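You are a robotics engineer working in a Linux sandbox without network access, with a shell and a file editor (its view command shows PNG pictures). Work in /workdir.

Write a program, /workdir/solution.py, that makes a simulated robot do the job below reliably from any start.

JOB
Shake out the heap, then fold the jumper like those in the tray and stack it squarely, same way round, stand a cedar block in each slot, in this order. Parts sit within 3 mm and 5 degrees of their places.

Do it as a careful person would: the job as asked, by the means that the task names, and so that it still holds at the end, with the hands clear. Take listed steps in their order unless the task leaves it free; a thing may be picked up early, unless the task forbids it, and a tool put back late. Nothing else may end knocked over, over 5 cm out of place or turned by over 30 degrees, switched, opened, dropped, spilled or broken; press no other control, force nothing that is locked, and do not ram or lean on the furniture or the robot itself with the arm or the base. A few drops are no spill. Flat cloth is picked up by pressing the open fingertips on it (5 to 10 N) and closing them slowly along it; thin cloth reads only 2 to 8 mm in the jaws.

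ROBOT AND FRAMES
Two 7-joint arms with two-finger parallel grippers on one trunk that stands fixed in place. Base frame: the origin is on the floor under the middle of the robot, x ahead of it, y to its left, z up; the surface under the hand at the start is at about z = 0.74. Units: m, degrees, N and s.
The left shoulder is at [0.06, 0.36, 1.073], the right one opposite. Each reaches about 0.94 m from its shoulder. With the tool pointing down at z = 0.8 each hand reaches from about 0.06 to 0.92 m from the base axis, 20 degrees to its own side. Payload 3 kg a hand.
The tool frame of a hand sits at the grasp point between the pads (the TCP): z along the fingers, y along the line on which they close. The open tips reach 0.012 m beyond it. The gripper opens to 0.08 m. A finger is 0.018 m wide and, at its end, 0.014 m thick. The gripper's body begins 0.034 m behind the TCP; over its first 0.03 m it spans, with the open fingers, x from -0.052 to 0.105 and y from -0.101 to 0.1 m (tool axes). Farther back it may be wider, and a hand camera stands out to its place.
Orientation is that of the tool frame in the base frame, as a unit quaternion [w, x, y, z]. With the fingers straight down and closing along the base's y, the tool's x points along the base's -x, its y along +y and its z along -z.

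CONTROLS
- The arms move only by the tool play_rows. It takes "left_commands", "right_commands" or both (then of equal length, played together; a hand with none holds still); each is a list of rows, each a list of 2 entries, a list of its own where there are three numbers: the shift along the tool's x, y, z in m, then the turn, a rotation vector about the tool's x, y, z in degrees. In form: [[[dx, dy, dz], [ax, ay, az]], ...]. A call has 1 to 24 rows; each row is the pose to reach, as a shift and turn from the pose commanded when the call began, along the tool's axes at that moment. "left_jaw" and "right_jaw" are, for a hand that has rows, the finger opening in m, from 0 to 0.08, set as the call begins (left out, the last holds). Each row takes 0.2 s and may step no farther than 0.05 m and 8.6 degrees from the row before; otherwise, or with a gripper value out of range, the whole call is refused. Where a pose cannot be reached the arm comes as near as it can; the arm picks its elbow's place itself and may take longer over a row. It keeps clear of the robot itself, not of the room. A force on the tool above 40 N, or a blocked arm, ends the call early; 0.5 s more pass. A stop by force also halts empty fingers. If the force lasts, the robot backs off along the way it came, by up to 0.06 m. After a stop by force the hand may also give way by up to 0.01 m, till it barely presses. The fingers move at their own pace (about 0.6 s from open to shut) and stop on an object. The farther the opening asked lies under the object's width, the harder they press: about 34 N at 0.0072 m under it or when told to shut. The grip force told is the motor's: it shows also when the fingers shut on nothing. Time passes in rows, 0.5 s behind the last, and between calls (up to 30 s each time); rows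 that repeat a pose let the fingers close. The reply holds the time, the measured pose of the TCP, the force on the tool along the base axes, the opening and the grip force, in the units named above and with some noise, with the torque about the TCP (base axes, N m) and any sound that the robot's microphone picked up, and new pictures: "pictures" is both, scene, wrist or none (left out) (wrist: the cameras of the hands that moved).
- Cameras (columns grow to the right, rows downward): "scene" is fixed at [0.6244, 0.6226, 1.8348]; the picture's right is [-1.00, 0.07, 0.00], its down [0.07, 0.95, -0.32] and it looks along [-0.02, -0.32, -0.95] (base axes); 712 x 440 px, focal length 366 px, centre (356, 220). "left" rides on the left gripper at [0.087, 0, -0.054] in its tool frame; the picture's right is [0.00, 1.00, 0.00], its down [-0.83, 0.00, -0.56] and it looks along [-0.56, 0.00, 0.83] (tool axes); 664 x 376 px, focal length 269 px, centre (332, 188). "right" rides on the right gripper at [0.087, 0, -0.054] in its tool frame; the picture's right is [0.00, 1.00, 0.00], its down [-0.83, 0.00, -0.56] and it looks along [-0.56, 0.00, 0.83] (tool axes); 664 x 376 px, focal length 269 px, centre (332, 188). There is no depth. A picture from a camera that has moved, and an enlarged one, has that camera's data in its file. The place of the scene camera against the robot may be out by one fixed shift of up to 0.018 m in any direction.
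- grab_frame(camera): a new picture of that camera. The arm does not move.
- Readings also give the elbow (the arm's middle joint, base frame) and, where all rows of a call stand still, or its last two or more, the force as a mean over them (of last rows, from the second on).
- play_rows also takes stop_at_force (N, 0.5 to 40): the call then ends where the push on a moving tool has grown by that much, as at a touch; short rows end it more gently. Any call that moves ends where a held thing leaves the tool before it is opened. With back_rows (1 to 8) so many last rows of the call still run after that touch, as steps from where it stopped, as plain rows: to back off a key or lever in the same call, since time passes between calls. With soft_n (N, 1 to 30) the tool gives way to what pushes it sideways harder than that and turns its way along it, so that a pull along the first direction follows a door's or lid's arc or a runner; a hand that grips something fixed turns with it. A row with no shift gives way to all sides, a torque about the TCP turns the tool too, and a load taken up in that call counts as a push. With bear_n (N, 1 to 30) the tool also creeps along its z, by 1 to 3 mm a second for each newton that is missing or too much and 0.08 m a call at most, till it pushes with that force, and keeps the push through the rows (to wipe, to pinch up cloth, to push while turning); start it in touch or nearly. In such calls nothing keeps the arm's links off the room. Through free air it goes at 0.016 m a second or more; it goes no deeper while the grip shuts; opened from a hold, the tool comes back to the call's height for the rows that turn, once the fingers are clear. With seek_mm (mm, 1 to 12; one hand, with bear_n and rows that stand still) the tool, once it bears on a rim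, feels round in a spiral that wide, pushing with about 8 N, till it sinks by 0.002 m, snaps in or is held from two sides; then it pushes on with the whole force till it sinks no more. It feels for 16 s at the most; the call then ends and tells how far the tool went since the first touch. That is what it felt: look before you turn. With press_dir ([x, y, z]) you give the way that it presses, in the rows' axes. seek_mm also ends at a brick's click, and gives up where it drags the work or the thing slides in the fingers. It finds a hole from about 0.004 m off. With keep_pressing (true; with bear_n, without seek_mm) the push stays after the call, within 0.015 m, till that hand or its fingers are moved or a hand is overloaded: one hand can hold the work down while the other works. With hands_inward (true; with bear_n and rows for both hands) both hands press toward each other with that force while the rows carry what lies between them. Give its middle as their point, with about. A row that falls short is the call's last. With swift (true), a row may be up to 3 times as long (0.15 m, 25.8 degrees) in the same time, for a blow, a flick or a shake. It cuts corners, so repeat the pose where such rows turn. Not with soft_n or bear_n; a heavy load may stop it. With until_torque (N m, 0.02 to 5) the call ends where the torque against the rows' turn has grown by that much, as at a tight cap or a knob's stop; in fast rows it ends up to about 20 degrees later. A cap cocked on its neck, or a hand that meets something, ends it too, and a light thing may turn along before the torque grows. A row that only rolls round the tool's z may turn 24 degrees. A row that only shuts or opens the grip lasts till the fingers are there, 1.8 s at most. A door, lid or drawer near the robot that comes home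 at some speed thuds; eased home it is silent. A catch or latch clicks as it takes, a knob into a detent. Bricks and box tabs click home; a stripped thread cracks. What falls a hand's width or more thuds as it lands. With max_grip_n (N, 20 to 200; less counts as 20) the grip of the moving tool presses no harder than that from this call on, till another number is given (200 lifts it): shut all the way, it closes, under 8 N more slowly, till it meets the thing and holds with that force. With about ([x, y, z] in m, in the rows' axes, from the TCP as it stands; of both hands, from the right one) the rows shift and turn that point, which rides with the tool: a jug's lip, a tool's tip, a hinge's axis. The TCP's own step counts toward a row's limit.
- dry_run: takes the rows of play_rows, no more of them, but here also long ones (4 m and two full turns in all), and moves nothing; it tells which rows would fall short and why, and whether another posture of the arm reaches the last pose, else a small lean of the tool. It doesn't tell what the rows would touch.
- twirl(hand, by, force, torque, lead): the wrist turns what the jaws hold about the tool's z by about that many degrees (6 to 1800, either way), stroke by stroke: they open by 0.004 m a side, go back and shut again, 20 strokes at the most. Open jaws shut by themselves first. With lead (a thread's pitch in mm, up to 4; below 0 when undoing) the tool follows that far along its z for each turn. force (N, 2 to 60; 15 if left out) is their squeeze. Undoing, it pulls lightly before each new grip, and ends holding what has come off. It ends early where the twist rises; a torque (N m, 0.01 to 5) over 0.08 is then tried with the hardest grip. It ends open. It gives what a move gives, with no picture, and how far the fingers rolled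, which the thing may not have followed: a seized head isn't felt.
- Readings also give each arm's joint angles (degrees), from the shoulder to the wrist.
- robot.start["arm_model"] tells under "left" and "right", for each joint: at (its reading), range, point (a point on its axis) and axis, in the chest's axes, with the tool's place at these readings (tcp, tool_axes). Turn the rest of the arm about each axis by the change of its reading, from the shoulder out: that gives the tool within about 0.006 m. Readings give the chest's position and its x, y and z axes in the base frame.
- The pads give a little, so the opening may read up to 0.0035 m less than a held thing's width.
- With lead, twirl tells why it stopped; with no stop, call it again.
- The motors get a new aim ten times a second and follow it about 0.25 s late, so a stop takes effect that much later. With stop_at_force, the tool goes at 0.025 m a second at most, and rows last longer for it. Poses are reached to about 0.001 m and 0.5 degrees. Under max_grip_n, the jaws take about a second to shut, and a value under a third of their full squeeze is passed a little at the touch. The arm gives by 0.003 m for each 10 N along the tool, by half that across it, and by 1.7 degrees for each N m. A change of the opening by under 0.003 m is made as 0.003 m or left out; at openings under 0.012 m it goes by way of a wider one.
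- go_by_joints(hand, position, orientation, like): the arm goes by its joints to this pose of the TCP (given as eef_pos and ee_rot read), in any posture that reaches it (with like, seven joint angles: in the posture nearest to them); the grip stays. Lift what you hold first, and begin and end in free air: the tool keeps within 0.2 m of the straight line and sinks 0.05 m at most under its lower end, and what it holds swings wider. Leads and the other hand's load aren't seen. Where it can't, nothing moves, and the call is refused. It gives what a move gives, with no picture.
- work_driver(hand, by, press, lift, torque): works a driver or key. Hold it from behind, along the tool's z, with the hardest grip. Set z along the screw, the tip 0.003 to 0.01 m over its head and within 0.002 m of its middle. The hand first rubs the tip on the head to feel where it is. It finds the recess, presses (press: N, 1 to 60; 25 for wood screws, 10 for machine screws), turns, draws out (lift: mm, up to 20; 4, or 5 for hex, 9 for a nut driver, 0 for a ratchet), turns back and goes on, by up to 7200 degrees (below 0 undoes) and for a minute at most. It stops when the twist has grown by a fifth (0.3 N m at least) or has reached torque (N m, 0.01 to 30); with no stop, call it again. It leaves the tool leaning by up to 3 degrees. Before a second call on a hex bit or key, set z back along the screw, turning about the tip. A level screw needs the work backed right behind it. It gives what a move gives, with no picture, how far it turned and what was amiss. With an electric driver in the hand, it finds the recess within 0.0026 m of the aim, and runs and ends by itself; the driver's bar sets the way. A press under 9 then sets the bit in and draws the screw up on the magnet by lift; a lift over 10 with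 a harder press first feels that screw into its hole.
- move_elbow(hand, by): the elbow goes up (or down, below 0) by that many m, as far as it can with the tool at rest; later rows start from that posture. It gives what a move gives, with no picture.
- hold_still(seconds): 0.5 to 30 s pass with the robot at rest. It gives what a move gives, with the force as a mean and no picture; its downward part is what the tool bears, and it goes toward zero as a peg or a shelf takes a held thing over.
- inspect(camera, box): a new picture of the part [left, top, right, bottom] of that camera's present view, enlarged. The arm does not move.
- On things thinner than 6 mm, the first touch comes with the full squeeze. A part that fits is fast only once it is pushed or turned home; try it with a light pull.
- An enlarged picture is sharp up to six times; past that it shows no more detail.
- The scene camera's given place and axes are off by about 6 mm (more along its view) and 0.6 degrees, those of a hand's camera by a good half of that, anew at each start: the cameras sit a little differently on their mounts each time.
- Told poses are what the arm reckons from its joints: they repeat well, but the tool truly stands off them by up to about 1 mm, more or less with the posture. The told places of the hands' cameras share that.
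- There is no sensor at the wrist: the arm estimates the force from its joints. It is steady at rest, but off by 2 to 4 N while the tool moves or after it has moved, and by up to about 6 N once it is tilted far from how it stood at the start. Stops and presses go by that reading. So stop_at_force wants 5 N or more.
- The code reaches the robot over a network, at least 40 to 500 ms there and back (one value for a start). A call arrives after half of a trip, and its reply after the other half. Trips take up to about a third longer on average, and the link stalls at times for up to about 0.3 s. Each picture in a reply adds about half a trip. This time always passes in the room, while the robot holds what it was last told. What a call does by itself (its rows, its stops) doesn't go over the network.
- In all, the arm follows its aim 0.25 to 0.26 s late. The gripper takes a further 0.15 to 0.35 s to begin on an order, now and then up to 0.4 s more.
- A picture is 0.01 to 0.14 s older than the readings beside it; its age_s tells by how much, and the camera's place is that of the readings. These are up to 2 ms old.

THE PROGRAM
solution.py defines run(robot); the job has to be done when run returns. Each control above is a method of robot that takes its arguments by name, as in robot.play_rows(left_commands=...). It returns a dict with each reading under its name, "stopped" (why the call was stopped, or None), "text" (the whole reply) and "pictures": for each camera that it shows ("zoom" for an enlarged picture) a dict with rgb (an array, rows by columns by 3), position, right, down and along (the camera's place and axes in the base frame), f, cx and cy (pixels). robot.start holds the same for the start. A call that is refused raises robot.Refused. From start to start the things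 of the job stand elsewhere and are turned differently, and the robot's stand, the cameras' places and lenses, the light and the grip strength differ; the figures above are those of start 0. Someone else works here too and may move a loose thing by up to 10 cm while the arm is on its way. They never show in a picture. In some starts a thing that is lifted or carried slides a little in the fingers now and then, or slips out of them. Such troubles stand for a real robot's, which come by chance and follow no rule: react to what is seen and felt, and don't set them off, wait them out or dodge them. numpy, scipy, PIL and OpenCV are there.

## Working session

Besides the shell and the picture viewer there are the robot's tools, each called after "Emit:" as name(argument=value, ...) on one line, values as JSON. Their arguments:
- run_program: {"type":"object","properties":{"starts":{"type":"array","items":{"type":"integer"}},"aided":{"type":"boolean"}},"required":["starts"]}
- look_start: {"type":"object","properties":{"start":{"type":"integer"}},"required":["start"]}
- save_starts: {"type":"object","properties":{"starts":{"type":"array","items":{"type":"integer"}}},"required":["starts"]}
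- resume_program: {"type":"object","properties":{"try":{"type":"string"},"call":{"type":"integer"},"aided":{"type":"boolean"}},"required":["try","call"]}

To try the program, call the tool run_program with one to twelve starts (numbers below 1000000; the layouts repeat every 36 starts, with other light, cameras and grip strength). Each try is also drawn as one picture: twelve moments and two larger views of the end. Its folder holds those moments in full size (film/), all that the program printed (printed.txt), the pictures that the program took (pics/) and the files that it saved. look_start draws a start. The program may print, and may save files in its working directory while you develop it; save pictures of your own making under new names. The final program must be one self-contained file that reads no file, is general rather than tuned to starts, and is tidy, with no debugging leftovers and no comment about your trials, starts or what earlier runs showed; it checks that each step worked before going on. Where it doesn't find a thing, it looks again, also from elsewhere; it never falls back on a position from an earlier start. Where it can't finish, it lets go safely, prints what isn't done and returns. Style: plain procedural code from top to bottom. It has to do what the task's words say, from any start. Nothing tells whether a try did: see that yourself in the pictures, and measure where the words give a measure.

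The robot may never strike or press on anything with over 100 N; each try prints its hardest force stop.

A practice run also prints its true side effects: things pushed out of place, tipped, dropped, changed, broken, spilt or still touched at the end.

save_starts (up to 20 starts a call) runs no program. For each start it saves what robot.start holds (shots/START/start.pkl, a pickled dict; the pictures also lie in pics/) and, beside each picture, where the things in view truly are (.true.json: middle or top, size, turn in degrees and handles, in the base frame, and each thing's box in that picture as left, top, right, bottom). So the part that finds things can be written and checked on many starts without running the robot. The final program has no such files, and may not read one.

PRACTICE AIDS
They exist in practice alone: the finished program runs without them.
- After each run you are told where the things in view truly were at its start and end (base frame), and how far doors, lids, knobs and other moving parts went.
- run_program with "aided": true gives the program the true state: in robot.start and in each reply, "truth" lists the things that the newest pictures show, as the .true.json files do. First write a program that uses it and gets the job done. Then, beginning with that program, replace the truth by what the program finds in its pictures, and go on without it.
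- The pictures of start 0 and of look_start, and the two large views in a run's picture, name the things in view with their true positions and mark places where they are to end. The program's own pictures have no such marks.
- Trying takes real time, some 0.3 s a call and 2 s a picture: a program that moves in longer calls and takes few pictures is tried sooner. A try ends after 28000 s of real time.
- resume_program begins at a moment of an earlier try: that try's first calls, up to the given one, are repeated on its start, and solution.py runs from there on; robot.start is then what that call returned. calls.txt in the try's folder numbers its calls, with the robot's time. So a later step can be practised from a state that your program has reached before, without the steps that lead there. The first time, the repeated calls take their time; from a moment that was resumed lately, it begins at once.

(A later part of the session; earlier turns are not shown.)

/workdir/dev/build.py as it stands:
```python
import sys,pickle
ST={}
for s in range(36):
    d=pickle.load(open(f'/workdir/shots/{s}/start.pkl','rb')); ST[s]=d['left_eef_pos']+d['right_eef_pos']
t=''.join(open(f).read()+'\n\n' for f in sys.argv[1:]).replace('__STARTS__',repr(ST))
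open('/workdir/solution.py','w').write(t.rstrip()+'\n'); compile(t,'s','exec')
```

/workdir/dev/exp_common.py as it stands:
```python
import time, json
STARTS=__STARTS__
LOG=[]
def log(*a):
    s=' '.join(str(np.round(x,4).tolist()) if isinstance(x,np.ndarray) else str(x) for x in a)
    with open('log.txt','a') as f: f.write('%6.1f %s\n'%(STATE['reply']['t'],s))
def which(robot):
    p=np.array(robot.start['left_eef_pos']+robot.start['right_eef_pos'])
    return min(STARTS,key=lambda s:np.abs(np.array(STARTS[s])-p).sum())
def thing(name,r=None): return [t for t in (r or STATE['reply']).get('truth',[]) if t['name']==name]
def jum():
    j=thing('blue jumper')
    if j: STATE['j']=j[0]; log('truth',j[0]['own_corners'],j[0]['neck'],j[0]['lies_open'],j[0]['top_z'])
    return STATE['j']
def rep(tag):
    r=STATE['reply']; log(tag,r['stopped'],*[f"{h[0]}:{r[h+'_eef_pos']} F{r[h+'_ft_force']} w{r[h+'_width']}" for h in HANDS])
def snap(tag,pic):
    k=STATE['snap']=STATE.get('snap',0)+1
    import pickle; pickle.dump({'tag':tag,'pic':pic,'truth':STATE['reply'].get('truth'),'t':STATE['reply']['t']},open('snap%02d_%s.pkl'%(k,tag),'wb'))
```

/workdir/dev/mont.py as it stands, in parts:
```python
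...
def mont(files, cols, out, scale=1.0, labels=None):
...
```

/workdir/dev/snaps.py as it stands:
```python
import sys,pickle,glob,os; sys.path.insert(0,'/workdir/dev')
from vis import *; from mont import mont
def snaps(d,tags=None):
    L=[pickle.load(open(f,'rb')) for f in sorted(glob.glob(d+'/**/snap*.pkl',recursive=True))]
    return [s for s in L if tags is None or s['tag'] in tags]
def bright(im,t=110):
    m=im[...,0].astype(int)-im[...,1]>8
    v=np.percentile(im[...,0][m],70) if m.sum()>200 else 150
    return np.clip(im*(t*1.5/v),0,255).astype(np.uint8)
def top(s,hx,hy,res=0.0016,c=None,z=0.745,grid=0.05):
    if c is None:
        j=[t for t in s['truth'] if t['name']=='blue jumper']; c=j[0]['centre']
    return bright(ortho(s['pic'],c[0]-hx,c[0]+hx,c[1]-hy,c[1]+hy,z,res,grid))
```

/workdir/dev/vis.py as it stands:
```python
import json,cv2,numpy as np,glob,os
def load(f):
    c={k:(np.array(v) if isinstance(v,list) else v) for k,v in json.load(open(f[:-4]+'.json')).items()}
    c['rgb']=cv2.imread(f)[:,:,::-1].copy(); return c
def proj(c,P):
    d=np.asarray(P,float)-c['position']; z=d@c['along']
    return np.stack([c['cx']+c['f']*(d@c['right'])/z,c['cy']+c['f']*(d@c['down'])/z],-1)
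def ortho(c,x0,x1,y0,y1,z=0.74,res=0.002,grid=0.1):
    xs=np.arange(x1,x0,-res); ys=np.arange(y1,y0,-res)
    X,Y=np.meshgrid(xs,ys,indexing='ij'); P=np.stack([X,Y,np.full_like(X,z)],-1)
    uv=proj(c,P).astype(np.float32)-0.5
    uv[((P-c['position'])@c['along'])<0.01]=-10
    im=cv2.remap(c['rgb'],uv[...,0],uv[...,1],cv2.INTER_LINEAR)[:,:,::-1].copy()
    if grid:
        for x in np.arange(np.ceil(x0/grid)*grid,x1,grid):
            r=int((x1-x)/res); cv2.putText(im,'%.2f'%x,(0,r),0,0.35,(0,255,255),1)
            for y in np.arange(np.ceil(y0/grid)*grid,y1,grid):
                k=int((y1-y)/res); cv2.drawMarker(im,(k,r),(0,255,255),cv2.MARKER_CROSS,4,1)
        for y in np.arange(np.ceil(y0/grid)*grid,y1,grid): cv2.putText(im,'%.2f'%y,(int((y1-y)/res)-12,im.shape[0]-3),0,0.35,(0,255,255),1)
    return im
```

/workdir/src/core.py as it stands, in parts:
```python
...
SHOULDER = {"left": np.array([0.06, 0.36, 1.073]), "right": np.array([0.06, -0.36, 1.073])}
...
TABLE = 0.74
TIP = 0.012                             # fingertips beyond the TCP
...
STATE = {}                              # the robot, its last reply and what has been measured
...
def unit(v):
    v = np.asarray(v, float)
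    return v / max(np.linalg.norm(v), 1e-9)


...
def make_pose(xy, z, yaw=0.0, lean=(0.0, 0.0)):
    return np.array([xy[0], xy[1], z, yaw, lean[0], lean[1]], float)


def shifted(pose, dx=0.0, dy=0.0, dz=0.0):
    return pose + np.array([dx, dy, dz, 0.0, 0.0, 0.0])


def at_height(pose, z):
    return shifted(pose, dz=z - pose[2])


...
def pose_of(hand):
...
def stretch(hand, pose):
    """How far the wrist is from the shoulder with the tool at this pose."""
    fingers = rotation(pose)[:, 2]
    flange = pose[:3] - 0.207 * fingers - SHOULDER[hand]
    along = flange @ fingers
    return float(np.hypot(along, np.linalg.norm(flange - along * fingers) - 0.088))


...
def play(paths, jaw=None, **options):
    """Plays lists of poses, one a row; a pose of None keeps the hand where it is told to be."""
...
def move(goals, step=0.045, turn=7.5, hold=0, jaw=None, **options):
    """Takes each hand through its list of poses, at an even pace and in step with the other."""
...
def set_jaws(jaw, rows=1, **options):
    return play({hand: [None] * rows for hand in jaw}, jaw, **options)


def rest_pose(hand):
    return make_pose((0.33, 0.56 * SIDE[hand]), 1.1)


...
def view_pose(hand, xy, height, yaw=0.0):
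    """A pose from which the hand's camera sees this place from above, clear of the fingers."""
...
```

View /workdir/view/a.png

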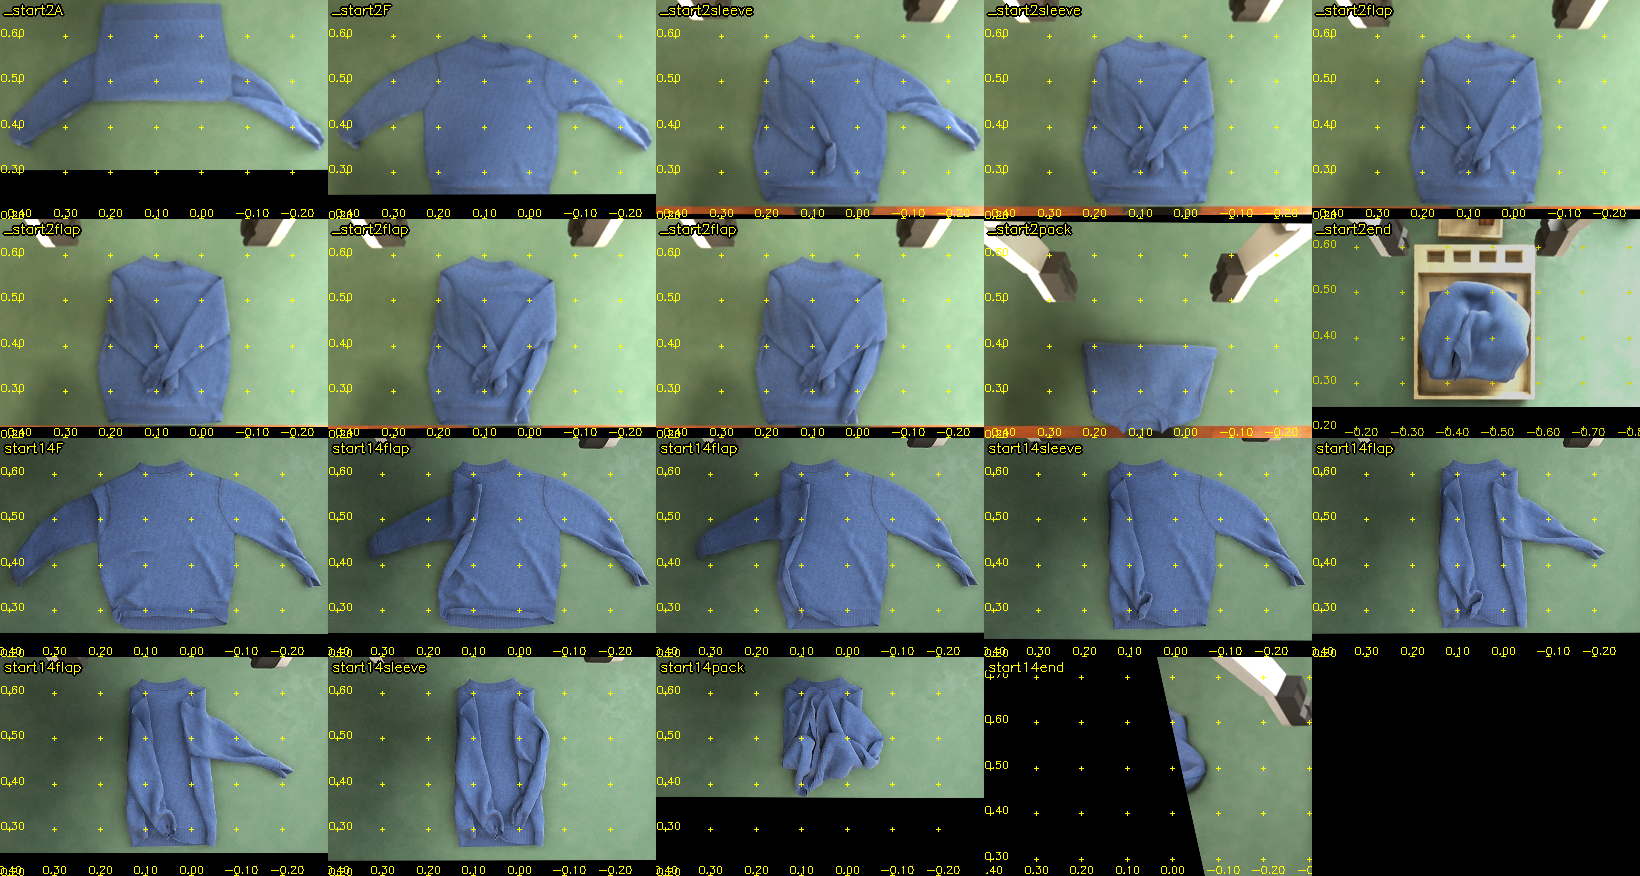

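```bash
cd /workdir; cat > tmp/reach.py <<'E'
import json,numpy as np,sys
exec(open('src/core.py').read())
rows=[]
for s in range(36):
    T={}
    for c in ['scene','left','right']:
        for t in json.load(open(f'shots/{s}/pics/000_{c}.true.json'))['things']: T[t['name']]=t
    tr=T.get('woollens tray'); 
    if not tr: print(s,'no tray'); continue
    x0,y0=tr['centre'][:2]; j=T.get('blue jumper',{}).get('centre')
    def need(h,x,y,z):
        for tilt in range(0,90,2):
            p=make_pose((x,y),z,0,unit(np.array([x,y])-SHOULDER[h][:2])*tilt)
            if stretch(h,p)<=0.70: return tilt
        return 99
    rows.append((y0,x0,s,need('left',x0+0.045,y0+0.07,0.82),need('left',x0+0.03,y0+0.07,1.12),need('right',x0+0.045,y0-0.07,0.82),tr.get('yaw'),j and j[:2]))
for r in sorted(rows): print(r)
print(T['woollens tray']); print(T['folded jumper']); print(T['blue jumper'])
E
python3 tmp/reach.py; head -5 runs/006_start8/calls.txt; tail -12 runs/006_start8/calls.txt | cut -c1-300; tail -12 runs/006_start8/log.txt | cut -c1-250
```

```text
11 no tray
22 no tray
(-0.71, 0.382, 21, 99, 99, 0, -90.0, [0.683, 0.062])
(-0.56, 0.432, 18, 99, 99, 0, -90.0, [0.769, 0.168])
(-0.56, 0.432, 30, 99, 99, 0, -90.0, [0.781, 0.185])
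(-0.51, 0.382, 28, 38, 38, 0, -90.0, [0.689, 0.27])
(-0.46, 0.382, 20, 16, 24, 0, -90.0, [0.728, 0.232])
(-0.46, 0.432, 2, 26, 30, 0, -90.0, [0.747, 0.297])
(-0.46, 0.432, 6, 26, 30, 0, -90.0, [0.741, 0.3])
(-0.46, 0.432, 8, 26, 30, 0, -90.0, [0.811, 0.274])
(-0.46, 0.432, 14, 26, 30, 0, -90.0, [0.699, 0.28])
(-0.46, 0.432, 16, 26, 30, 0, -90.0, [0.778, 0.293])
(-0.41, 0.432, 31, 10, 18, 0, -90.0, [0.739, 0.347])
(-0.41, 0.482, 1, 18, 24, 0, -90.0, [0.815, 0.338])
(-0.41, 0.482, 4, 18, 24, 0, -90.0, [0.776, 0.318])
(-0.41, 0.482, 7, 18, 24, 0, -90.0, [0.8, 0.309])
(-0.41, 0.482, 27, 18, 24, 0, -90.0, [0.746, 0.379])
(-0.41, 0.482, 35, 18, 24, 0, -90.0, [0.793, 0.321])
(-0.36, 0.432, 3, 0, 6, 0, -90.0, [0.766, 0.387])
(-0.36, 0.432, 5, 0, 6, 0, -90.0, [0.746, 0.373])
(-0.36, 0.432, 9, 0, 6, 0, -90.0, [0.706, 0.379])
(-0.36, 0.432, 10, 0, 6, 0, -90.0, [0.74, 0.416])
(-0.36, 0.432, 29, 0, 6, 0, -90.0, [0.819, 0.412])
(-0.36, 0.482, 23, 6, 14, 0, -90.0, [0.834, 0.387])
(-0.36, 0.532, 13, 14, 22, 0, -90.0, [0.782, 0.411])
(-0.31, 0.432, 12, 0, 0, 0, -90.0, [0.765, 0.439])
(-0.31, 0.432, 25, 0, 0, 0, -90.0, [0.734, 0.403])
(-0.31, 0.432, 32, 0, 0, 0, -90.0, [0.714, 0.443])
(-0.31, 0.482, 17, 0, 4, 0, -90.0, [0.83, 0.41])
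(-0.31, 0.482, 19, 0, 4, 0, -90.0, [0.789, 0.419])
(-0.31, 0.482, 24, 0, 4, 0, -90.0, [0.755, 0.438])
(-0.26, 0.432, 15, 0, 0, 0, -90.0, [0.781, 0.499])
(-0.26, 0.432, 26, 0, 0, 0, -90.0, [0.706, 0.459])
(-0.26, 0.432, 33, 0, 0, 0, -90.0, [0.696, 0.497])
(-0.16, 0.432, 34, 0, 0, 0, -90.0, [0.794, 0.602])
(-0.06, 0.432, 0, 0, 0, 0, -90.0, [0.727, 0.697])
{'name': 'woollens tray', 'centre': [0.482, -0.41, 0.755], 'size': [0.25, 0.32, 0.03], 'yaw': -90.0, 'tilt': 0, 'foot_top_z': [0.74, 0.77], 'box': [155, 0, 434, 237]}
{'name': 'folded jumper', 'centre': [0.453, -0.409, 0.761], 'size': [0.184, 0.183, 0.026], 'yaw': -91.0, 'tilt': 0, 'foot_top_z': [0.747, 0.775], 'box': [213, 15, 382, 24]}
{'name': 'blue jumper', 'centre': [0.793, 0.321, 0.766], 'corners': [[0.679, 0.317, 0.75], [0.831, 0.235, 0.743], [0.866, 0.405, 0.742], [0.696, 0.396, 0.745]], 'top_z': 0.83, 'own_corners': [[0.834, 0.238, 0.742], [0.676, 0.374, 0.744], [0.763, 0.365, 0.744], [0.839, 0.35, 0.741]], 'lies_open': 0.19, 'neck': [0.747, 0.278, 0.742], 'box': [644, 288, 664, 309]}
1 3.0 s play_rows
2 4.3 s play_rows
3 6.7 s play_rows
4 12.1 s play_rows
5 13.9 s play_rows
13 43.5 s play_rows
14 44.8 s play_rows
15 45.9 s play_rows
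16 49.8 s play_rows
17 53.8 s play_rows
18 56.0 s play_rows
19 62.0 s play_rows
20 66.4 s play_rows
21 67.6 s play_rows
22 68.9 s play_rows
23 72.6 s play_rows
24 75.4 s play_rows
  38.7 shaken None l:[0.5493, 0.3944, 1.2002] F[1.7, -2.4, 1.3] w0.0034 r:[0.5491, -0.2757, 1.2004] F[-0.1, 1.9, -1.7] w0.0053
  38.7 truth [[0.575, -0.259, 1.164], [0.541, 0.394, 1.191], [0.56, 0.2, 1.071], [0.557, -0.118, 1.099]] [0.551, 0.042, 1.043] 0.2 1.222
  43.5 laid None l:[0.3728, 0.3801, 0.7656] F[3.5, -1.0, 1.0] w0.0033 r:[0.3761, -0.2593, 0.7632] F[0.0, 0.9, -0.2] w0.0051
  44.8 open None l:[0.3724, 0.3802, 0.7654] F[2.6, 0.3, 0.1] w0.0403 r:[0.3761, -0.2594, 0.763] F[-0.1, -0.6, -0.3] w0.0401
  49.8 view A None l:[0.5934, 0.0618, 1.2087] F[0.4, 0.2, 1.0] w0.08 r:[0.3286, -0.5607, 1.1] F[1.1, 0.4, 0.1] w0.0401
  49.8 truth [[0.421, -0.241, 0.746], [0.357, 0.364, 0.743], [0.497, 0.198, 0.741], [0.48, -0.111, 0.741]] [0.536, 0.046, 0.743] 0.63 0.78
  49.8 hem [0.604, 0.178] [0.61, -0.078]
  56.0 bear None l:[0.5959, 0.1581, 0.7546] F[1.6, -0.3, 5.5] w0.0301 r:[0.6033, -0.0607, 0.7539] F[1.0, -0.2, 7.0] w0.0299
  62.0 shut None l:[0.5963, 0.1574, 0.7545] F[0.1, -2.1, 7.0] w0.0038 r:[0.6028, -0.0606, 0.7541] F[1.3, 0.8, 7.1] w0.0026
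  67.6 open None l:[0.1904, 0.1515, 0.7537] F[3.2, -2.1, -1.8] w0.0297 r:[0.1958, -0.0701, 0.7564] F[-0.2, 1.0, -0.3] w0.0295
  72.6 view F None l:[0.2763, 0.1299, 0.8889] F[1.1, 0.5, -0.3] w0.08 r:[0.2228, -0.1659, 0.9043] F[0.1, 0.9, -0.3] w0.0296
  72.6 truth [[0.421, -0.241, 0.746], [0.357, 0.364, 0.743], [0.478, 0.207, 0.745], [0.478, -0.108, 0.741]] [0.53, 0.052, 0.744] 0.81 0.779
```

```bash
cd /workdir; cat > dev/exp4.py <<'E'
def txt(tag): log(tag,STATE['reply']['stopped'],STATE['reply']['text'].replace('\n',' | ')[:900], [k for k in STATE['reply'] if not k.startswith(('left_','right_'))])
def run(robot):
    STATE.update(robot=robot,reply=robot.start,yaw={'left':0.0,'right':0.0}); s=which(robot); t0=time.time()
    tr=np.array(thing('woollens tray')[0]['centre']); x0,y0=tr[:2]
    try:
        if s==18:
            move({'left':rest_pose('left'),'right':make_pose((x0-0.03,y0+0.119),0.86,0)},jaw={'right':0.03},pictures='wrist'); snap('rim',STATE['reply']['pictures']['right'])
            move({'right':make_pose((x0-0.03,y0+0.119),0.765,0)},step=0.02,stop_at_force=8); rep('down')
            set_jaws({'right':0.0},max_grip_n=30); rep('grip')
            move({'right':shifted(pose_of('right'),dy=0.04)},step=0.01,stop_at_force=15,pictures='wrist'); rep('pull'); log(thing('woollens tray'))
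            set_jaws({'right':0.03}); move({'right':shifted(pose_of('right'),dz=0.1)})
        if s==30:
            p=make_pose((x0-0.026,y0),0.83,0)
            move({'left':rest_pose('left'),'right':[at_height(p,0.9),p]},jaw={'right':0.03},pictures='wrist')
            move({'right':at_height(p,0.78)},step=0.01,stop_at_force=6); rep('touch')
            play({'right':[None]*4},bear_n=7); rep('bear')
            play({'right':[None]*3},jaw={'right':0.0},bear_n=7,pictures='wrist'); rep('shut'); snap('shut',STATE['reply']['pictures']['right'])
            play({'right':[shifted(pose_of('right'),dx=0.005*k) for k in range(1,5)]},bear_n=5,pictures='wrist'); rep('slide'); log(thing('folded jumper'))
            move({'right':shifted(pose_of('right'),dz=0.1)},pictures='wrist'); snap('up',STATE['reply']['pictures']['right'])
        if s==8:
            move({'left':[make_pose((0.4,0.16),0.9,-90),make_pose((0.2,0.15),0.8,-90)],'right':[make_pose((0.4,-0.07),0.9,90),make_pose((0.2,-0.07),0.8,90)]}); txt('near')
            move({'left':[shifted(pose_of('left'),dz=0.04),view_pose('left',(0.5,0.06),0.55)],'right':[shifted(pose_of('right'),dz=0.1),rest_pose('right')]}); txt('away'); rep('away')
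        if s==9:
            p=make_pose((0.5,0.2),TABLE+TIP,0)
            for w,f,z in ((0.05,7,0),(0.03,7,0),(0.05,4,0),(0.03,4,0),(0.03,0,0.0),(0.03,0,0.001),(0.03,0,-0.001)):
                move({'left':[at_height(p,0.82),at_height(p,0.765)]},jaw={'left':w},hold=1)
                if f:
                    play({'left':[None]*4},bear_n=f); rep('bear %s %s'%(w,f)); play({'left':[None]*3},jaw={'left':0.0},bear_n=f); rep('shut'); txt('')
                else:
                    move({'left':shifted(p,dz=z)},step=0.005,hold=2); rep('at'); set_jaws({'left':0.0},rows=3); rep('shut')
    except Exception:
        import traceback; print(traceback.format_exc()[-500:])
    print(s,'real',int(time.time()-t0))
E
python3 dev/build.py src/core.py dev/exp_common.py dev/exp4.py
```

```text
(no output)
```

Emit:
run_program(starts=[18,30,8,9], aided=true)

```text
start 18: the program ran to its end; ended at 15 s after 6 calls; force stops 0; side effects: none; picture: runs/007_start18/film.png
truly, at the start (base frame, m): blue jumper middle [0.769, 0.168, 0.766], its own corners (two of the hem, then the upper outer ends) [[0.764, 0.075, 0.742], [0.694, 0.272, 0.744], [0.765, 0.221, 0.744], [0.823, 0.17, 0.741]], the middle of its top edge [0.708, 0.153, 0.742], 18% lying open; cedar block middle [0.66, -0.516, 0.773], turned -90.0 degrees; cedar block middle [0.724, -0.516, 0.773], turned -90.0 degrees; cedar block middle [0.676, -0.583, 0.773], turned -7.0 degrees; cedar block middle [0.724, -0.584, 0.773], turned -90.0 degrees; folded jumper middle [0.406, -0.558, 0.786], turned -89.0 degrees; folded jumper middle [0.403, -0.559, 0.761], turned -91.0 degrees; woollens tray middle [0.432, -0.56, 0.755], turned -90.0 degrees
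truly, at the end (base frame, m): blue jumper middle [0.769, 0.168, 0.766], its own corners (two of the hem, then the upper outer ends) [[0.764, 0.075, 0.742], [0.694, 0.272, 0.744], [0.765, 0.221, 0.744], [0.823, 0.17, 0.741]], the middle of its top edge [0.708, 0.153, 0.742], 18% lying open; cedar block middle [0.66, -0.516, 0.773], turned -90.0 degrees; cedar block middle [0.724, -0.516, 0.773], turned -90.0 degrees; cedar block middle [0.676, -0.583, 0.773], turned -7.0 degrees; cedar block middle [0.724, -0.584, 0.773], turned -90.0 degrees; folded jumper middle [0.406, -0.55, 0.786], turned -89.0 degrees; folded jumper middle [0.403, -0.558, 0.761], turned -91.0 degrees; woollens tray middle [0.432, -0.56, 0.755], turned -90.0 degrees; cedar block board middle [0.692, -0.55, 0.746], turned -90.0 degrees
18 real 20

start 30: the program ran to its end; ended at 11 s after 6 calls; force stops 3, the hardest at 40 N; side effects: none; picture: runs/007_start30/film.png
truly, at the start (base frame, m): blue jumper middle [0.781, 0.185, 0.766], its own corners (two of the hem, then the upper outer ends) [[0.769, 0.093, 0.742], [0.715, 0.295, 0.744], [0.781, 0.239, 0.744], [0.835, 0.183, 0.741]], the middle of its top edge [0.719, 0.175, 0.742], 19% lying open; cedar block middle [0.66, -0.516, 0.773], turned -90.0 degrees; cedar block middle [0.724, -0.516, 0.773], turned -90.0 degrees; cedar block middle [0.646, -0.566, 0.773], turned 64.0 degrees; cedar block middle [0.724, -0.584, 0.773], turned -90.0 degrees; folded jumper middle [0.406, -0.558, 0.786], turned -89.0 degrees; folded jumper middle [0.403, -0.559, 0.761], turned -91.0 degrees; woollens tray middle [0.432, -0.56, 0.755], turned -90.0 degrees; cedar block board middle [0.692, -0.55, 0.746], turned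 -90.0 degrees
truly, at the end (base frame, m): blue jumper middle [0.781, 0.185, 0.766], its own corners (two of the hem, then the upper outer ends) [[0.769, 0.093, 0.742], [0.715, 0.295, 0.744], [0.781, 0.239, 0.744], [0.835, 0.183, 0.741]], the middle of its top edge [0.719, 0.175, 0.742], 19% lying open; cedar block middle [0.66, -0.516, 0.773], turned -90.0 degrees; cedar block middle [0.724, -0.516, 0.773], turned -90.0 degrees; cedar block middle [0.646, -0.566, 0.773], turned 64.0 degrees; cedar block middle [0.724, -0.584, 0.773], turned -90.0 degrees; folded jumper middle [0.407, -0.558, 0.786], turned -89.0 degrees; folded jumper middle [0.404, -0.56, 0.761], turned -91.0 degrees; woollens tray middle [0.433, -0.56, 0.755], turned -90.0 degrees; cedar block board middle [0.692, -0.55, 0.746], turned -90.0 degrees
30 real 26

start 8: the program ran to its end; ended at 7 s after 2 calls; force stops 0; side effects: none; picture: runs/007_start8/film.png
truly, at the start (base frame, m): blue jumper middle [0.811, 0.274, 0.766], its own corners (two of the hem, then the upper outer ends) [[0.778, 0.187, 0.742], [0.772, 0.396, 0.744], [0.823, 0.326, 0.744], [0.863, 0.259, 0.741]], the middle of its top edge [0.749, 0.278, 0.742], 19% lying open; cedar block middle [0.66, -0.416, 0.773], turned -90.0 degrees; cedar block middle [0.714, -0.433, 0.773], turned -176.0 degrees; cedar block middle [0.66, -0.484, 0.773], turned -90.0 degrees; cedar block middle [0.724, -0.484, 0.773], turned -90.0 degrees; folded jumper middle [0.406, -0.458, 0.786], turned -89.0 degrees; folded jumper middle [0.403, -0.459, 0.761], turned -91.0 degrees; woollens tray middle [0.432, -0.46, 0.755], turned -90.0 degrees; cedar block board middle [0.692, -0.45, 0.746], turned -90.0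 degrees
truly, at the end (base frame, m): blue jumper middle [0.811, 0.274, 0.766], its own corners (two of the hem, then the upper outer ends) [[0.778, 0.187, 0.742], [0.772, 0.396, 0.744], [0.823, 0.326, 0.744], [0.863, 0.259, 0.741]], the middle of its top edge [0.749, 0.278, 0.742], 19% lying open; cedar block middle [0.66, -0.416, 0.773], turned -90.0 degrees; cedar block middle [0.714, -0.433, 0.773], turned -176.0 degrees; cedar block middle [0.66, -0.484, 0.773], turned -90.0 degrees; cedar block middle [0.724, -0.484, 0.773], turned -90.0 degrees
8 real 6

start 9: the program ran to its end; ended at 34 s after 21 calls; force stops 1, the hardest at 40 N; side effects: none; picture: runs/007_start9/film.png
truly, at the start (base frame, m): blue jumper middle [0.706, 0.379, 0.766], its own corners (two of the hem, then the upper outer ends) [[0.716, 0.287, 0.742], [0.615, 0.47, 0.744], [0.693, 0.431, 0.744], [0.759, 0.39, 0.741]], the middle of its top edge [0.648, 0.355, 0.742], 19% lying open; cedar block middle [0.724, -0.399, 0.773], turned -170.0 degrees; cedar block middle [0.679, -0.327, 0.773], turned 159.0 degrees; cedar block middle [0.66, -0.384, 0.773], turned -90.0 degrees; cedar block middle [0.811, -0.406, 0.751], turned -91.0 degrees; folded jumper middle [0.406, -0.358, 0.786], turned -89.0 degrees; woollens tray middle [0.432, -0.36, 0.755], turned -90.0 degrees; cedar block board middle [0.692, -0.35, 0.746], turned -90.0 degrees; folded jumper middle [0.403, -0.359, 0.761], turned -91.0 degrees
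truly, at the end (base frame, m): blue jumper middle [0.706, 0.379, 0.766], its own corners (two of the hem, then the upper outer ends) [[0.716, 0.287, 0.742], [0.615, 0.47, 0.744], [0.693, 0.431, 0.744], [0.759, 0.39, 0.741]], the middle of its top edge [0.648, 0.355, 0.742], 19% lying open; cedar block middle [0.724, -0.399, 0.773], turned -170.0 degrees; cedar block middle [0.679, -0.327, 0.773], turned 159.0 degrees; cedar block middle [0.66, -0.384, 0.773], turned -90.0 degrees; cedar block middle [0.811, -0.406, 0.751], turned -91.0 degrees; folded jumper middle [0.406, -0.358, 0.786], turned -89.0 degrees; woollens tray middle [0.432, -0.36, 0.755], turned -90.0 degrees; cedar block board middle [0.692, -0.35, 0.746], turned -90.0 degrees; folded jumper middle [0.403, -0.359, 0.761], turned -91.0 degrees
9 real 39
```

```bash
cd /workdir; for s in 18 30 8 9; do echo == $s; cut -c1-700 runs/007_start$s/log.txt | sed -E 's/l:\[0\.3[23][^w]*w0\.0[78][0-9]* //' | awk 'length>0' | cut -c1-520; done
```

```text
== 18
   7.7 down stopped in row 4 (right hand): the force on the tool changed by as much as was asked; the commanded pose now lies on the row's line, as far along as the tool got r:[0.4014, -0.4416, 0.8085] F[-1.9, -0.8, -0.3] w0.03
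   9.9 grip None r:[0.4022, -0.4406, 0.8076] F[-0.7, -0.1, -1.7] w0.0
  12.3 pull None r:[0.4021, -0.401, 0.8082] F[-0.1, 1.9, 0.1] w0.0
  12.3 [{'name': 'woollens tray', 'centre': [0.432, -0.56, 0.755], 'size': [0.25, 0.32, 0.03], 'yaw': -90.0, 'tilt': 0, 'foot_top_z': [0.74, 0.77]}]
== 30
   6.0 touch stopped in row 4 (right hand): the force on the tool passed its limit at 40 N (the readings are from after the stop); the commanded pose is now the measured one r:[0.4058, -0.56, 0.809] F[1.4, -0.7, -0.3] w0.0301
   7.4 bear None r:[0.4057, -0.5597, 0.807] F[0.5, -0.4, 0.8] w0.0301
   8.6 shut stopped in row 2 (right hand): the force on the tool passed its limit at 40 N (the readings are from after the stop); the commanded pose is now the measured one r:[0.4059, -0.5594, 0.8078] F[0.5, 0.6, 0.8] w0.0
   9.7 slide stopped in row 3 (right hand): the force on the tool passed its limit at 40 N (the readings are from after the stop); the commanded pose is now the measured one r:[0.4101, -0.5607, 0.8081] F[-2.2, 0.3, 2.0] w0.0
   9.7 [{'name': 'folded jumper', 'centre': [0.407, -0.558, 0.785], 'size': [0.184, 0.183, 0.026], 'yaw': -89.0, 'tilt': 0, 'foot_top_z': [0.772, 0.797]}, {'name': 'folded jumper', 'centre': [0.404, -0.56, 0.761], 'size': [0.184, 0.183, 0.026], 'yaw': -91.0, 'tilt': 0, 'foot_top_z': [0.747, 0.775]}]
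== 8
   5.0 near None t: 5.0 | left_eef_pos: [0.2, 0.1496, 0.8001] | left_ee_rot: [-0.001, 0.705, 0.709, 0.001] | left_ft_force: [-0.1, -0.2, -0.4] | left_moment: [0.06, -0.04, -0.05] | left_width: 0.08 | left_grip_force: 0.0 | left_joint angles: [-28.0, -10.8, 106.2, 173.4, 71.0, 11.0, -81.9] | left_elbow: [0.0252, 0.252, 1.3787] | right_eef_pos: [0.2001, -0.0697, 0.8005] | right_ee_rot: [0.001, -0.705, 0.709, -0.001] | right_ft_force: [1.3, 0.0, 1.1] | right_moment: [-0.15, -0.06, 0.0] | right_width: 0.08 | right_grip
   6.5 away None t: 6.5 | left_eef_pos: [0.2023, 0.1478, 0.8326] | left_ee_rot: [-0.002, 0.706, 0.708, -0.001] | left_ft_force: [1.6, 0.4, 1.3] | left_moment: [-0.09, 0.08, -0.22] | left_width: 0.08 | left_grip_force: 0.1 | left_joint angles: [-2.4, -60.5, 91.7, 173.6, 88.0, 60.7, -84.9] | left_elbow: [-0.2122, 0.266, 1.227] | left hand out of reach, approached as far as the arm can: row 3 (row 3: joint 4 at its end (1 is at the shoulder); short by 0.008 m and 0.0 degrees) | right_eef_pos: [0.2001, -0.07, 0.9004] |
   6.5 away None l:[0.2023, 0.1478, 0.8326] F[1.6, 0.4, 1.3] w0.08 r:[0.2001, -0.07, 0.9004] F[0.5, 0.8, -0.1] w0.08
== 9
   3.8 bear 0.05 7 None l:[0.5, 0.2, 0.7601] F[1.4, -1.2, 2.1] w0.0499 r:[0.5706, -0.3405, 1.025] F[0.2, 1.4, 0.7] w0.08
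   5.7 shut None l:[0.5004, 0.1998, 0.7571] F[1.5, -0.8, 2.1] w0.0 r:[0.5706, -0.3406, 1.025] F[0.1, 1.4, 0.7] w0.08
   5.7  None t: 5.7 | left_eef_pos: [0.5004, 0.1998, 0.7571] | left_ee_rot: [0.0, -0.001, 1.0, -0.001] | left_ft_force: [1.5, -0.8, 2.1] | left_mean force: [1.45, -1.0, 2.05] | left_moment: [-0.14, 0.24, 0.02] | left_width: 0.0 | left_grip_force: 17.7 | left_joint angles: [17.5, 26.3, 1.8, 140.8, -3.4, 12.9, 22.5] | left_elbow: [0.2629, 0.293, 1.32] | right_eef_pos: [0.5706, -0.3406, 1.025] | right_ee_rot: [0.0, -0.001, 1.0, 0.0] | right_ft_force: [0.1, 1.4, 0.7] | right_mean force: [0.07, 1.42, 0.7] | right_moment
   8.8 bear 0.03 7 None l:[0.4991, 0.1999, 0.76] F[2.6, -3.3, 2.3] w0.0299 r:[0.5706, -0.3405, 1.025] F[0.5, 0.4, 1.2] w0.08
  10.6 shut None l:[0.4996, 0.2, 0.7563] F[3.7, -2.4, 1.5] w0.0 r:[0.5706, -0.3405, 1.025] F[0.4, 0.3, 1.2] w0.08
  10.6  None t: 10.6 | left_eef_pos: [0.4996, 0.2, 0.7563] | left_ee_rot: [0.0, -0.001, 1.0, -0.001] | left_ft_force: [3.7, -2.4, 1.5] | left_mean force: [3.48, -3.09, 1.64] | left_moment: [0.19, 0.51, -0.03] | left_width: 0.0 | left_grip_force: 18.2 | left_joint angles: [17.5, 26.4, 1.8, 140.8, -3.5, 12.8, 22.6] | left_elbow: [0.2639, 0.2931, 1.3192] | right_eef_pos: [0.5706, -0.3405, 1.025] | right_ee_rot: [0.0, -0.001, 1.0, 0.0] | right_ft_force: [0.4, 0.3, 1.2] | right_mean force: [0.48, 0.36, 1.19] | right_mom
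  13.7 bear 0.05 4 None l:[0.4996, 0.1998, 0.7621] F[1.6, -1.3, 1.5] w0.0499 r:[0.5704, -0.3408, 1.0251] F[0.9, -0.2, 0.1] w0.08
  15.3 shut None l:[0.4996, 0.1998, 0.7599] F[1.9, -1.6, 1.0] w0.0 r:[0.5705, -0.3408, 1.025] F[0.9, -0.1, 0.1] w0.08
  15.3  None t: 15.3 | left_eef_pos: [0.4996, 0.1998, 0.7599] | left_ee_rot: [0.0, 0.003, 1.0, 0.003] | left_ft_force: [1.9, -1.6, 1.0] | left_mean force: [1.08, -1.47, 1.11] | left_moment: [0.2, 0.24, -0.05] | left_width: 0.0 | left_grip_force: 15.8 | left_joint angles: [17.8, 25.8, 1.6, 140.9, -4.2, 13.5, 22.9] | left_elbow: [0.261, 0.293, 1.322] | right_eef_pos: [0.5705, -0.3408, 1.025] | right_ee_rot: [0.0, -0.001, 1.0, 0.0] | right_ft_force: [0.9, -0.1, 0.1] | right_mean force: [0.84, -0.13, 0.12] | right_mome
  18.4 bear 0.03 4 None l:[0.5001, 0.2001, 0.7586] F[2.3, -0.9, -0.8] w0.0299 r:[0.5704, -0.3408, 1.0251] F[0.2, -0.5, -0.4] w0.08
  20.1 shut None l:[0.5001, 0.2, 0.7538] F[1.1, -2.4, 0.9] w0.0 r:[0.5704, -0.3408, 1.0251] F[0.2, -0.5, -0.4] w0.08
  20.1  None t: 20.1 | left_eef_pos: [0.5001, 0.2, 0.7538] | left_ee_rot: [-0.001, 0.0, 1.0, 0.0] | left_ft_force: [1.1, -2.4, 0.9] | left_mean force: [1.34, -1.81, 0.08] | left_moment: [0.24, 0.24, 0.0] | left_width: 0.0 | left_grip_force: 18.1 | left_joint angles: [17.5, 26.9, 1.8, 140.5, -3.6, 12.8, 22.6] | left_elbow: [0.266, 0.292, 1.3181] | right_eef_pos: [0.5704, -0.3408, 1.0251] | right_ee_rot: [0.0, -0.001, 1.0, 0.0] | right_ft_force: [0.2, -0.5, -0.4] | right_mean force: [0.2, -0.44, -0.33] | right_moment
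  23.4 at None l:[0.4997, 0.1994, 0.752] F[1.2, -1.9, 2.4] w0.0299 r:[0.5704, -0.3408, 1.0251] F[0.1, 0.5, 0.6] w0.08
  25.0 shut None l:[0.4998, 0.1995, 0.752] F[0.8, -1.0, 2.3] w0.0 r:[0.5704, -0.3408, 1.0251] F[0.1, 0.5, 0.6] w0.08
  28.3 at None l:[0.5002, 0.1995, 0.7532] F[1.2, -1.1, 0.5] w0.0299 r:[0.5704, -0.3408, 1.0251] F[0.9, -1.3, 0.5] w0.08
  29.9 shut None l:[0.5002, 0.1994, 0.7527] F[1.1, -2.3, 0.8] w0.0 r:[0.5704, -0.3408, 1.0251] F[1.0, -1.2, 0.5] w0.08
  33.2 at None l:[0.4995, 0.2003, 0.7521] F[1.4, -2.6, 7.4] w0.0299 r:[0.5703, -0.3408, 1.0252] F[0.3, 0.7, 0.2] w0.08
  34.4 shut stopped in row 1 (left hand): the force on the tool passed its limit at 40 N (the readings are from after the stop); the commanded pose is now the measured one l:[0.5002, 0.2003, 0.7521] F[-2.0, -2.4, 5.7] w0.0249 r:[0.5704, -0.3408, 1.025] F[0.3, -0.1, 0.4] w0.08
```

```bash
cd /workdir; python3 - <<'E'
import sys; sys.path.insert(0,'dev')
from snaps import *
S=snaps('runs/007_start18')+snaps('runs/007_start30')
mont([s['pic']['rgb'][:,:,::-1].copy() for s in S],3,'view/a.png',0.8,[s['tag'] for s in S])
E
```

```text
(no output)
```

View /workdir/view/a.png

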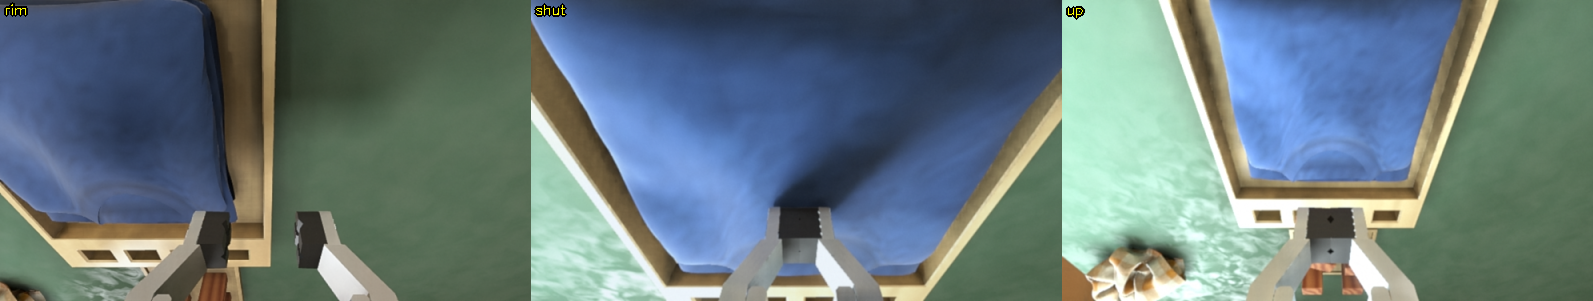

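```bash
cd /workdir; cat > tmp/v.py <<'E'
import sys; sys.path.insert(0,'dev')
from snaps import *
ims=[];lab=[]
for n in (10,20,31,35,27,3):
    S=snaps(f'runs/006_start{n}',['drape','A','F'])
    c=[t for t in S[1]['truth'] if t['name']=='blue jumper'][0]['centre']
    for s in S:
        ims.append(top(s,0.26,0.44,0.0032,c=[0.5,c[1]-(0.1 if s['tag']=='drape' else 0)],grid=0.1)); lab.append(str(n)+s['tag'])
mont(ims,6,'view/a.png',1,lab)
E
python3 tmp/v.py; for n in 10 20 31 35; do echo == $n; head -4 runs/006_start$n/log.txt | cut -c1-150;  grep -m1 -A1 draped runs/006_start$n/log.txt | tail -1; done; grep -h -i "block" runs/006_start{27,31,35,10,20}/log.txt | cut -c1-400
```

```text
== 10
   0.0 truth [[0.727, 0.324, 0.742], [0.674, 0.526, 0.744], [0.74, 0.47, 0.744], [0.794, 0.413, 0.741]] [0.678, 0.407, 0.742] 0.19 0.83
   4.5 bear None l:[0.7288, 0.3362, 0.7566] F[2.0, -1.2, 1.0] w0.0501 r:[0.5577, -0.3836, 1.0806] F[0.0, -0.3, 0.3] w0.0801
   6.9 shut None l:[0.7293, 0.3358, 0.7548] F[0.9, -0.6, 7.4] w0.003 r:[0.5575, -0.3837, 1.0807] F[0.0, -0.2, 0.3] w0.0801
  13.8 up None l:[0.5, -0.0398, 1.4988] F[0.7, 0.6, -1.0] w0.0027 r:[0.3292, -0.5609, 1.1003] F[-1.8, 0.3, 0.7] w0.0801
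  21.6 truth [[0.487, 0.491, 1.065], [0.528, 0.09, 0.744], [0.527, 0.18, 0.755], [0.512, 0.462, 0.838]] [0.499, 0.331, 0.744] 0.28 1.095
== 20
   0.0 truth [[0.764, 0.147, 0.742], [0.615, 0.294, 0.744], [0.701, 0.279, 0.744], [0.776, 0.258, 0.741]] [0.68, 0.193, 0.742] 0.19 0.83
   4.2 bear None l:[0.7595, 0.1584, 0.7567] F[-0.6, -1.0, 1.6] w0.05 r:[0.4764, -0.4346, 1.0213] F[-0.2, 0.6, 0.2] w0.0799
   6.8 shut None l:[0.7602, 0.1585, 0.7544] F[-0.5, 0.6, 6.9] w0.0032 r:[0.4763, -0.4346, 1.0214] F[-0.1, 0.4, 0.2] w0.0799
  13.2 up None l:[0.4995, -0.1397, 1.4992] F[0.1, 1.1, -0.4] w0.0029 r:[0.3303, -0.5597, 1.0997] F[-1.0, 0.1, 0.1] w0.0799
  20.6 truth [[0.521, 0.391, 1.066], [0.482, -0.184, 0.748], [0.47, 0.102, 0.741], [0.516, 0.341, 0.848]] [0.53, 0.229, 0.741] 0.34 1.093
== 31
   0.0 truth [[0.713, 0.258, 0.742], [0.689, 0.466, 0.744], [0.747, 0.4, 0.744], [0.792, 0.337, 0.741]] [0.676, 0.347, 0.742] 0.19 0.83
   4.6 bear None l:[0.7165, 0.27, 0.7525] F[0.0, -0.4, 0.5] w0.05 r:[0.4537, -0.3368, 1.0957] F[0.2, 0.1, 1.0] w0.0799
   6.7 shut None l:[0.717, 0.2698, 0.7524] F[-0.9, 0.0, 7.0] w0.0031 r:[0.4534, -0.3369, 1.0958] F[0.1, 0.1, 1.0] w0.0799
  13.6 up None l:[0.4996, -0.0897, 1.4995] F[2.1, 0.2, -2.4] w0.0027 r:[0.3298, -0.5603, 1.1] F[-0.6, 0.5, -0.3] w0.0799
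  21.6 truth [[0.488, 0.442, 1.07], [0.495, 0.0, 0.747], [0.549, 0.134, 0.755], [0.523, 0.413, 0.832]] [0.516, 0.278, 0.742] 0.29 1.094
== 35
   0.0 truth [[0.834, 0.238, 0.742], [0.676, 0.374, 0.744], [0.763, 0.365, 0.744], [0.839, 0.35, 0.741]] [0.747, 0.278, 0.742] 0.19 0.83
   4.8 bear None l:[0.8288, 0.2476, 0.7531] F[-2.3, -0.1, 4.1] w0.05 r:[0.4355, -0.3748, 1.015] F[-0.1, -0.4, 0.3] w0.08
   6.2 shut stopped in row 1 (left hand): the force on the tool passed its limit at 40 N (the readings are from after the stop); the commanded pose is
  13.8 up None l:[0.4995, -0.0895, 1.5005] F[0.8, -0.7, -0.4] w0.0029 r:[0.3301, -0.5603, 1.0993] F[1.2, -0.4, 0.8] w0.08
  22.1 truth [[0.516, 0.439, 1.072], [0.438, 0.033, 0.745], [0.485, 0.147, 0.741], [0.448, 0.361, 0.855]] [0.509, 0.231, 0.772] 0.27 1.095
 174.9 half stopped in row 1 (right hand): the arm was blocked (forearm on the other arm); the commanded pose is now the measured one l:[0.4647, 0.1755, 0.7629] F[1.5, -1.5, 3.8] w0.0068 r:[0.4731, 0.0407, 0.7601] F[-1.4, 1.5, 1.4] w0.0
```

View /workdir/view/a.png

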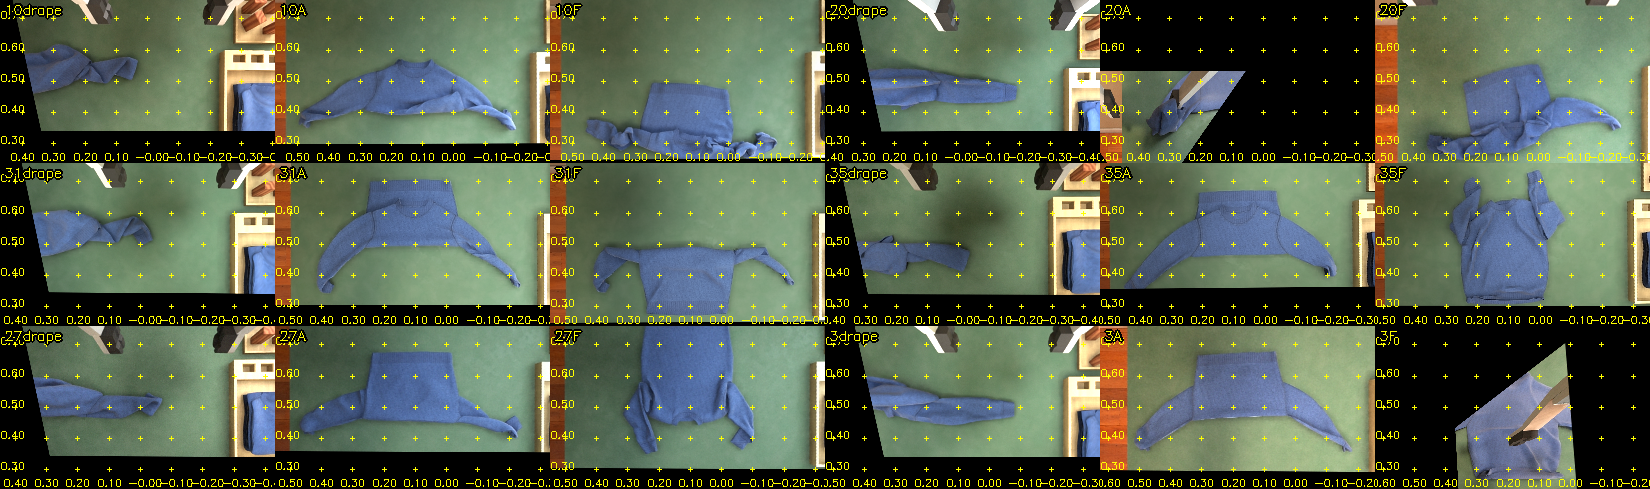

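```bash
cd /workdir; cat > tmp/v.py <<'E'
import sys; sys.path.insert(0,'dev')
from snaps import *
ims=[];lab=[]
for n,tag in ((10,'A'),(31,'A'),(35,'A'),(14,'F'),(2,'collar'),(27,'collar'),(35,'collar'),(2,'pack')):
    s=snaps(f'runs/006_start{n}',[tag])[0]
    j=[t for t in s['truth'] if t['name']=='blue jumper'][0]
    ims.append(top(s,0.12,0.2,0.001,c=[j['neck'][0]-0.03,j['neck'][1]],grid=0)); lab.append(str(n)+s['tag'])
mont(ims,4,'view/a.png',1,lab)
E
python3 tmp/v.py; grep -B8 -A2 "forearm" runs/006_start35/log.txt | cut -c1-260
```

```text
(no output)
```

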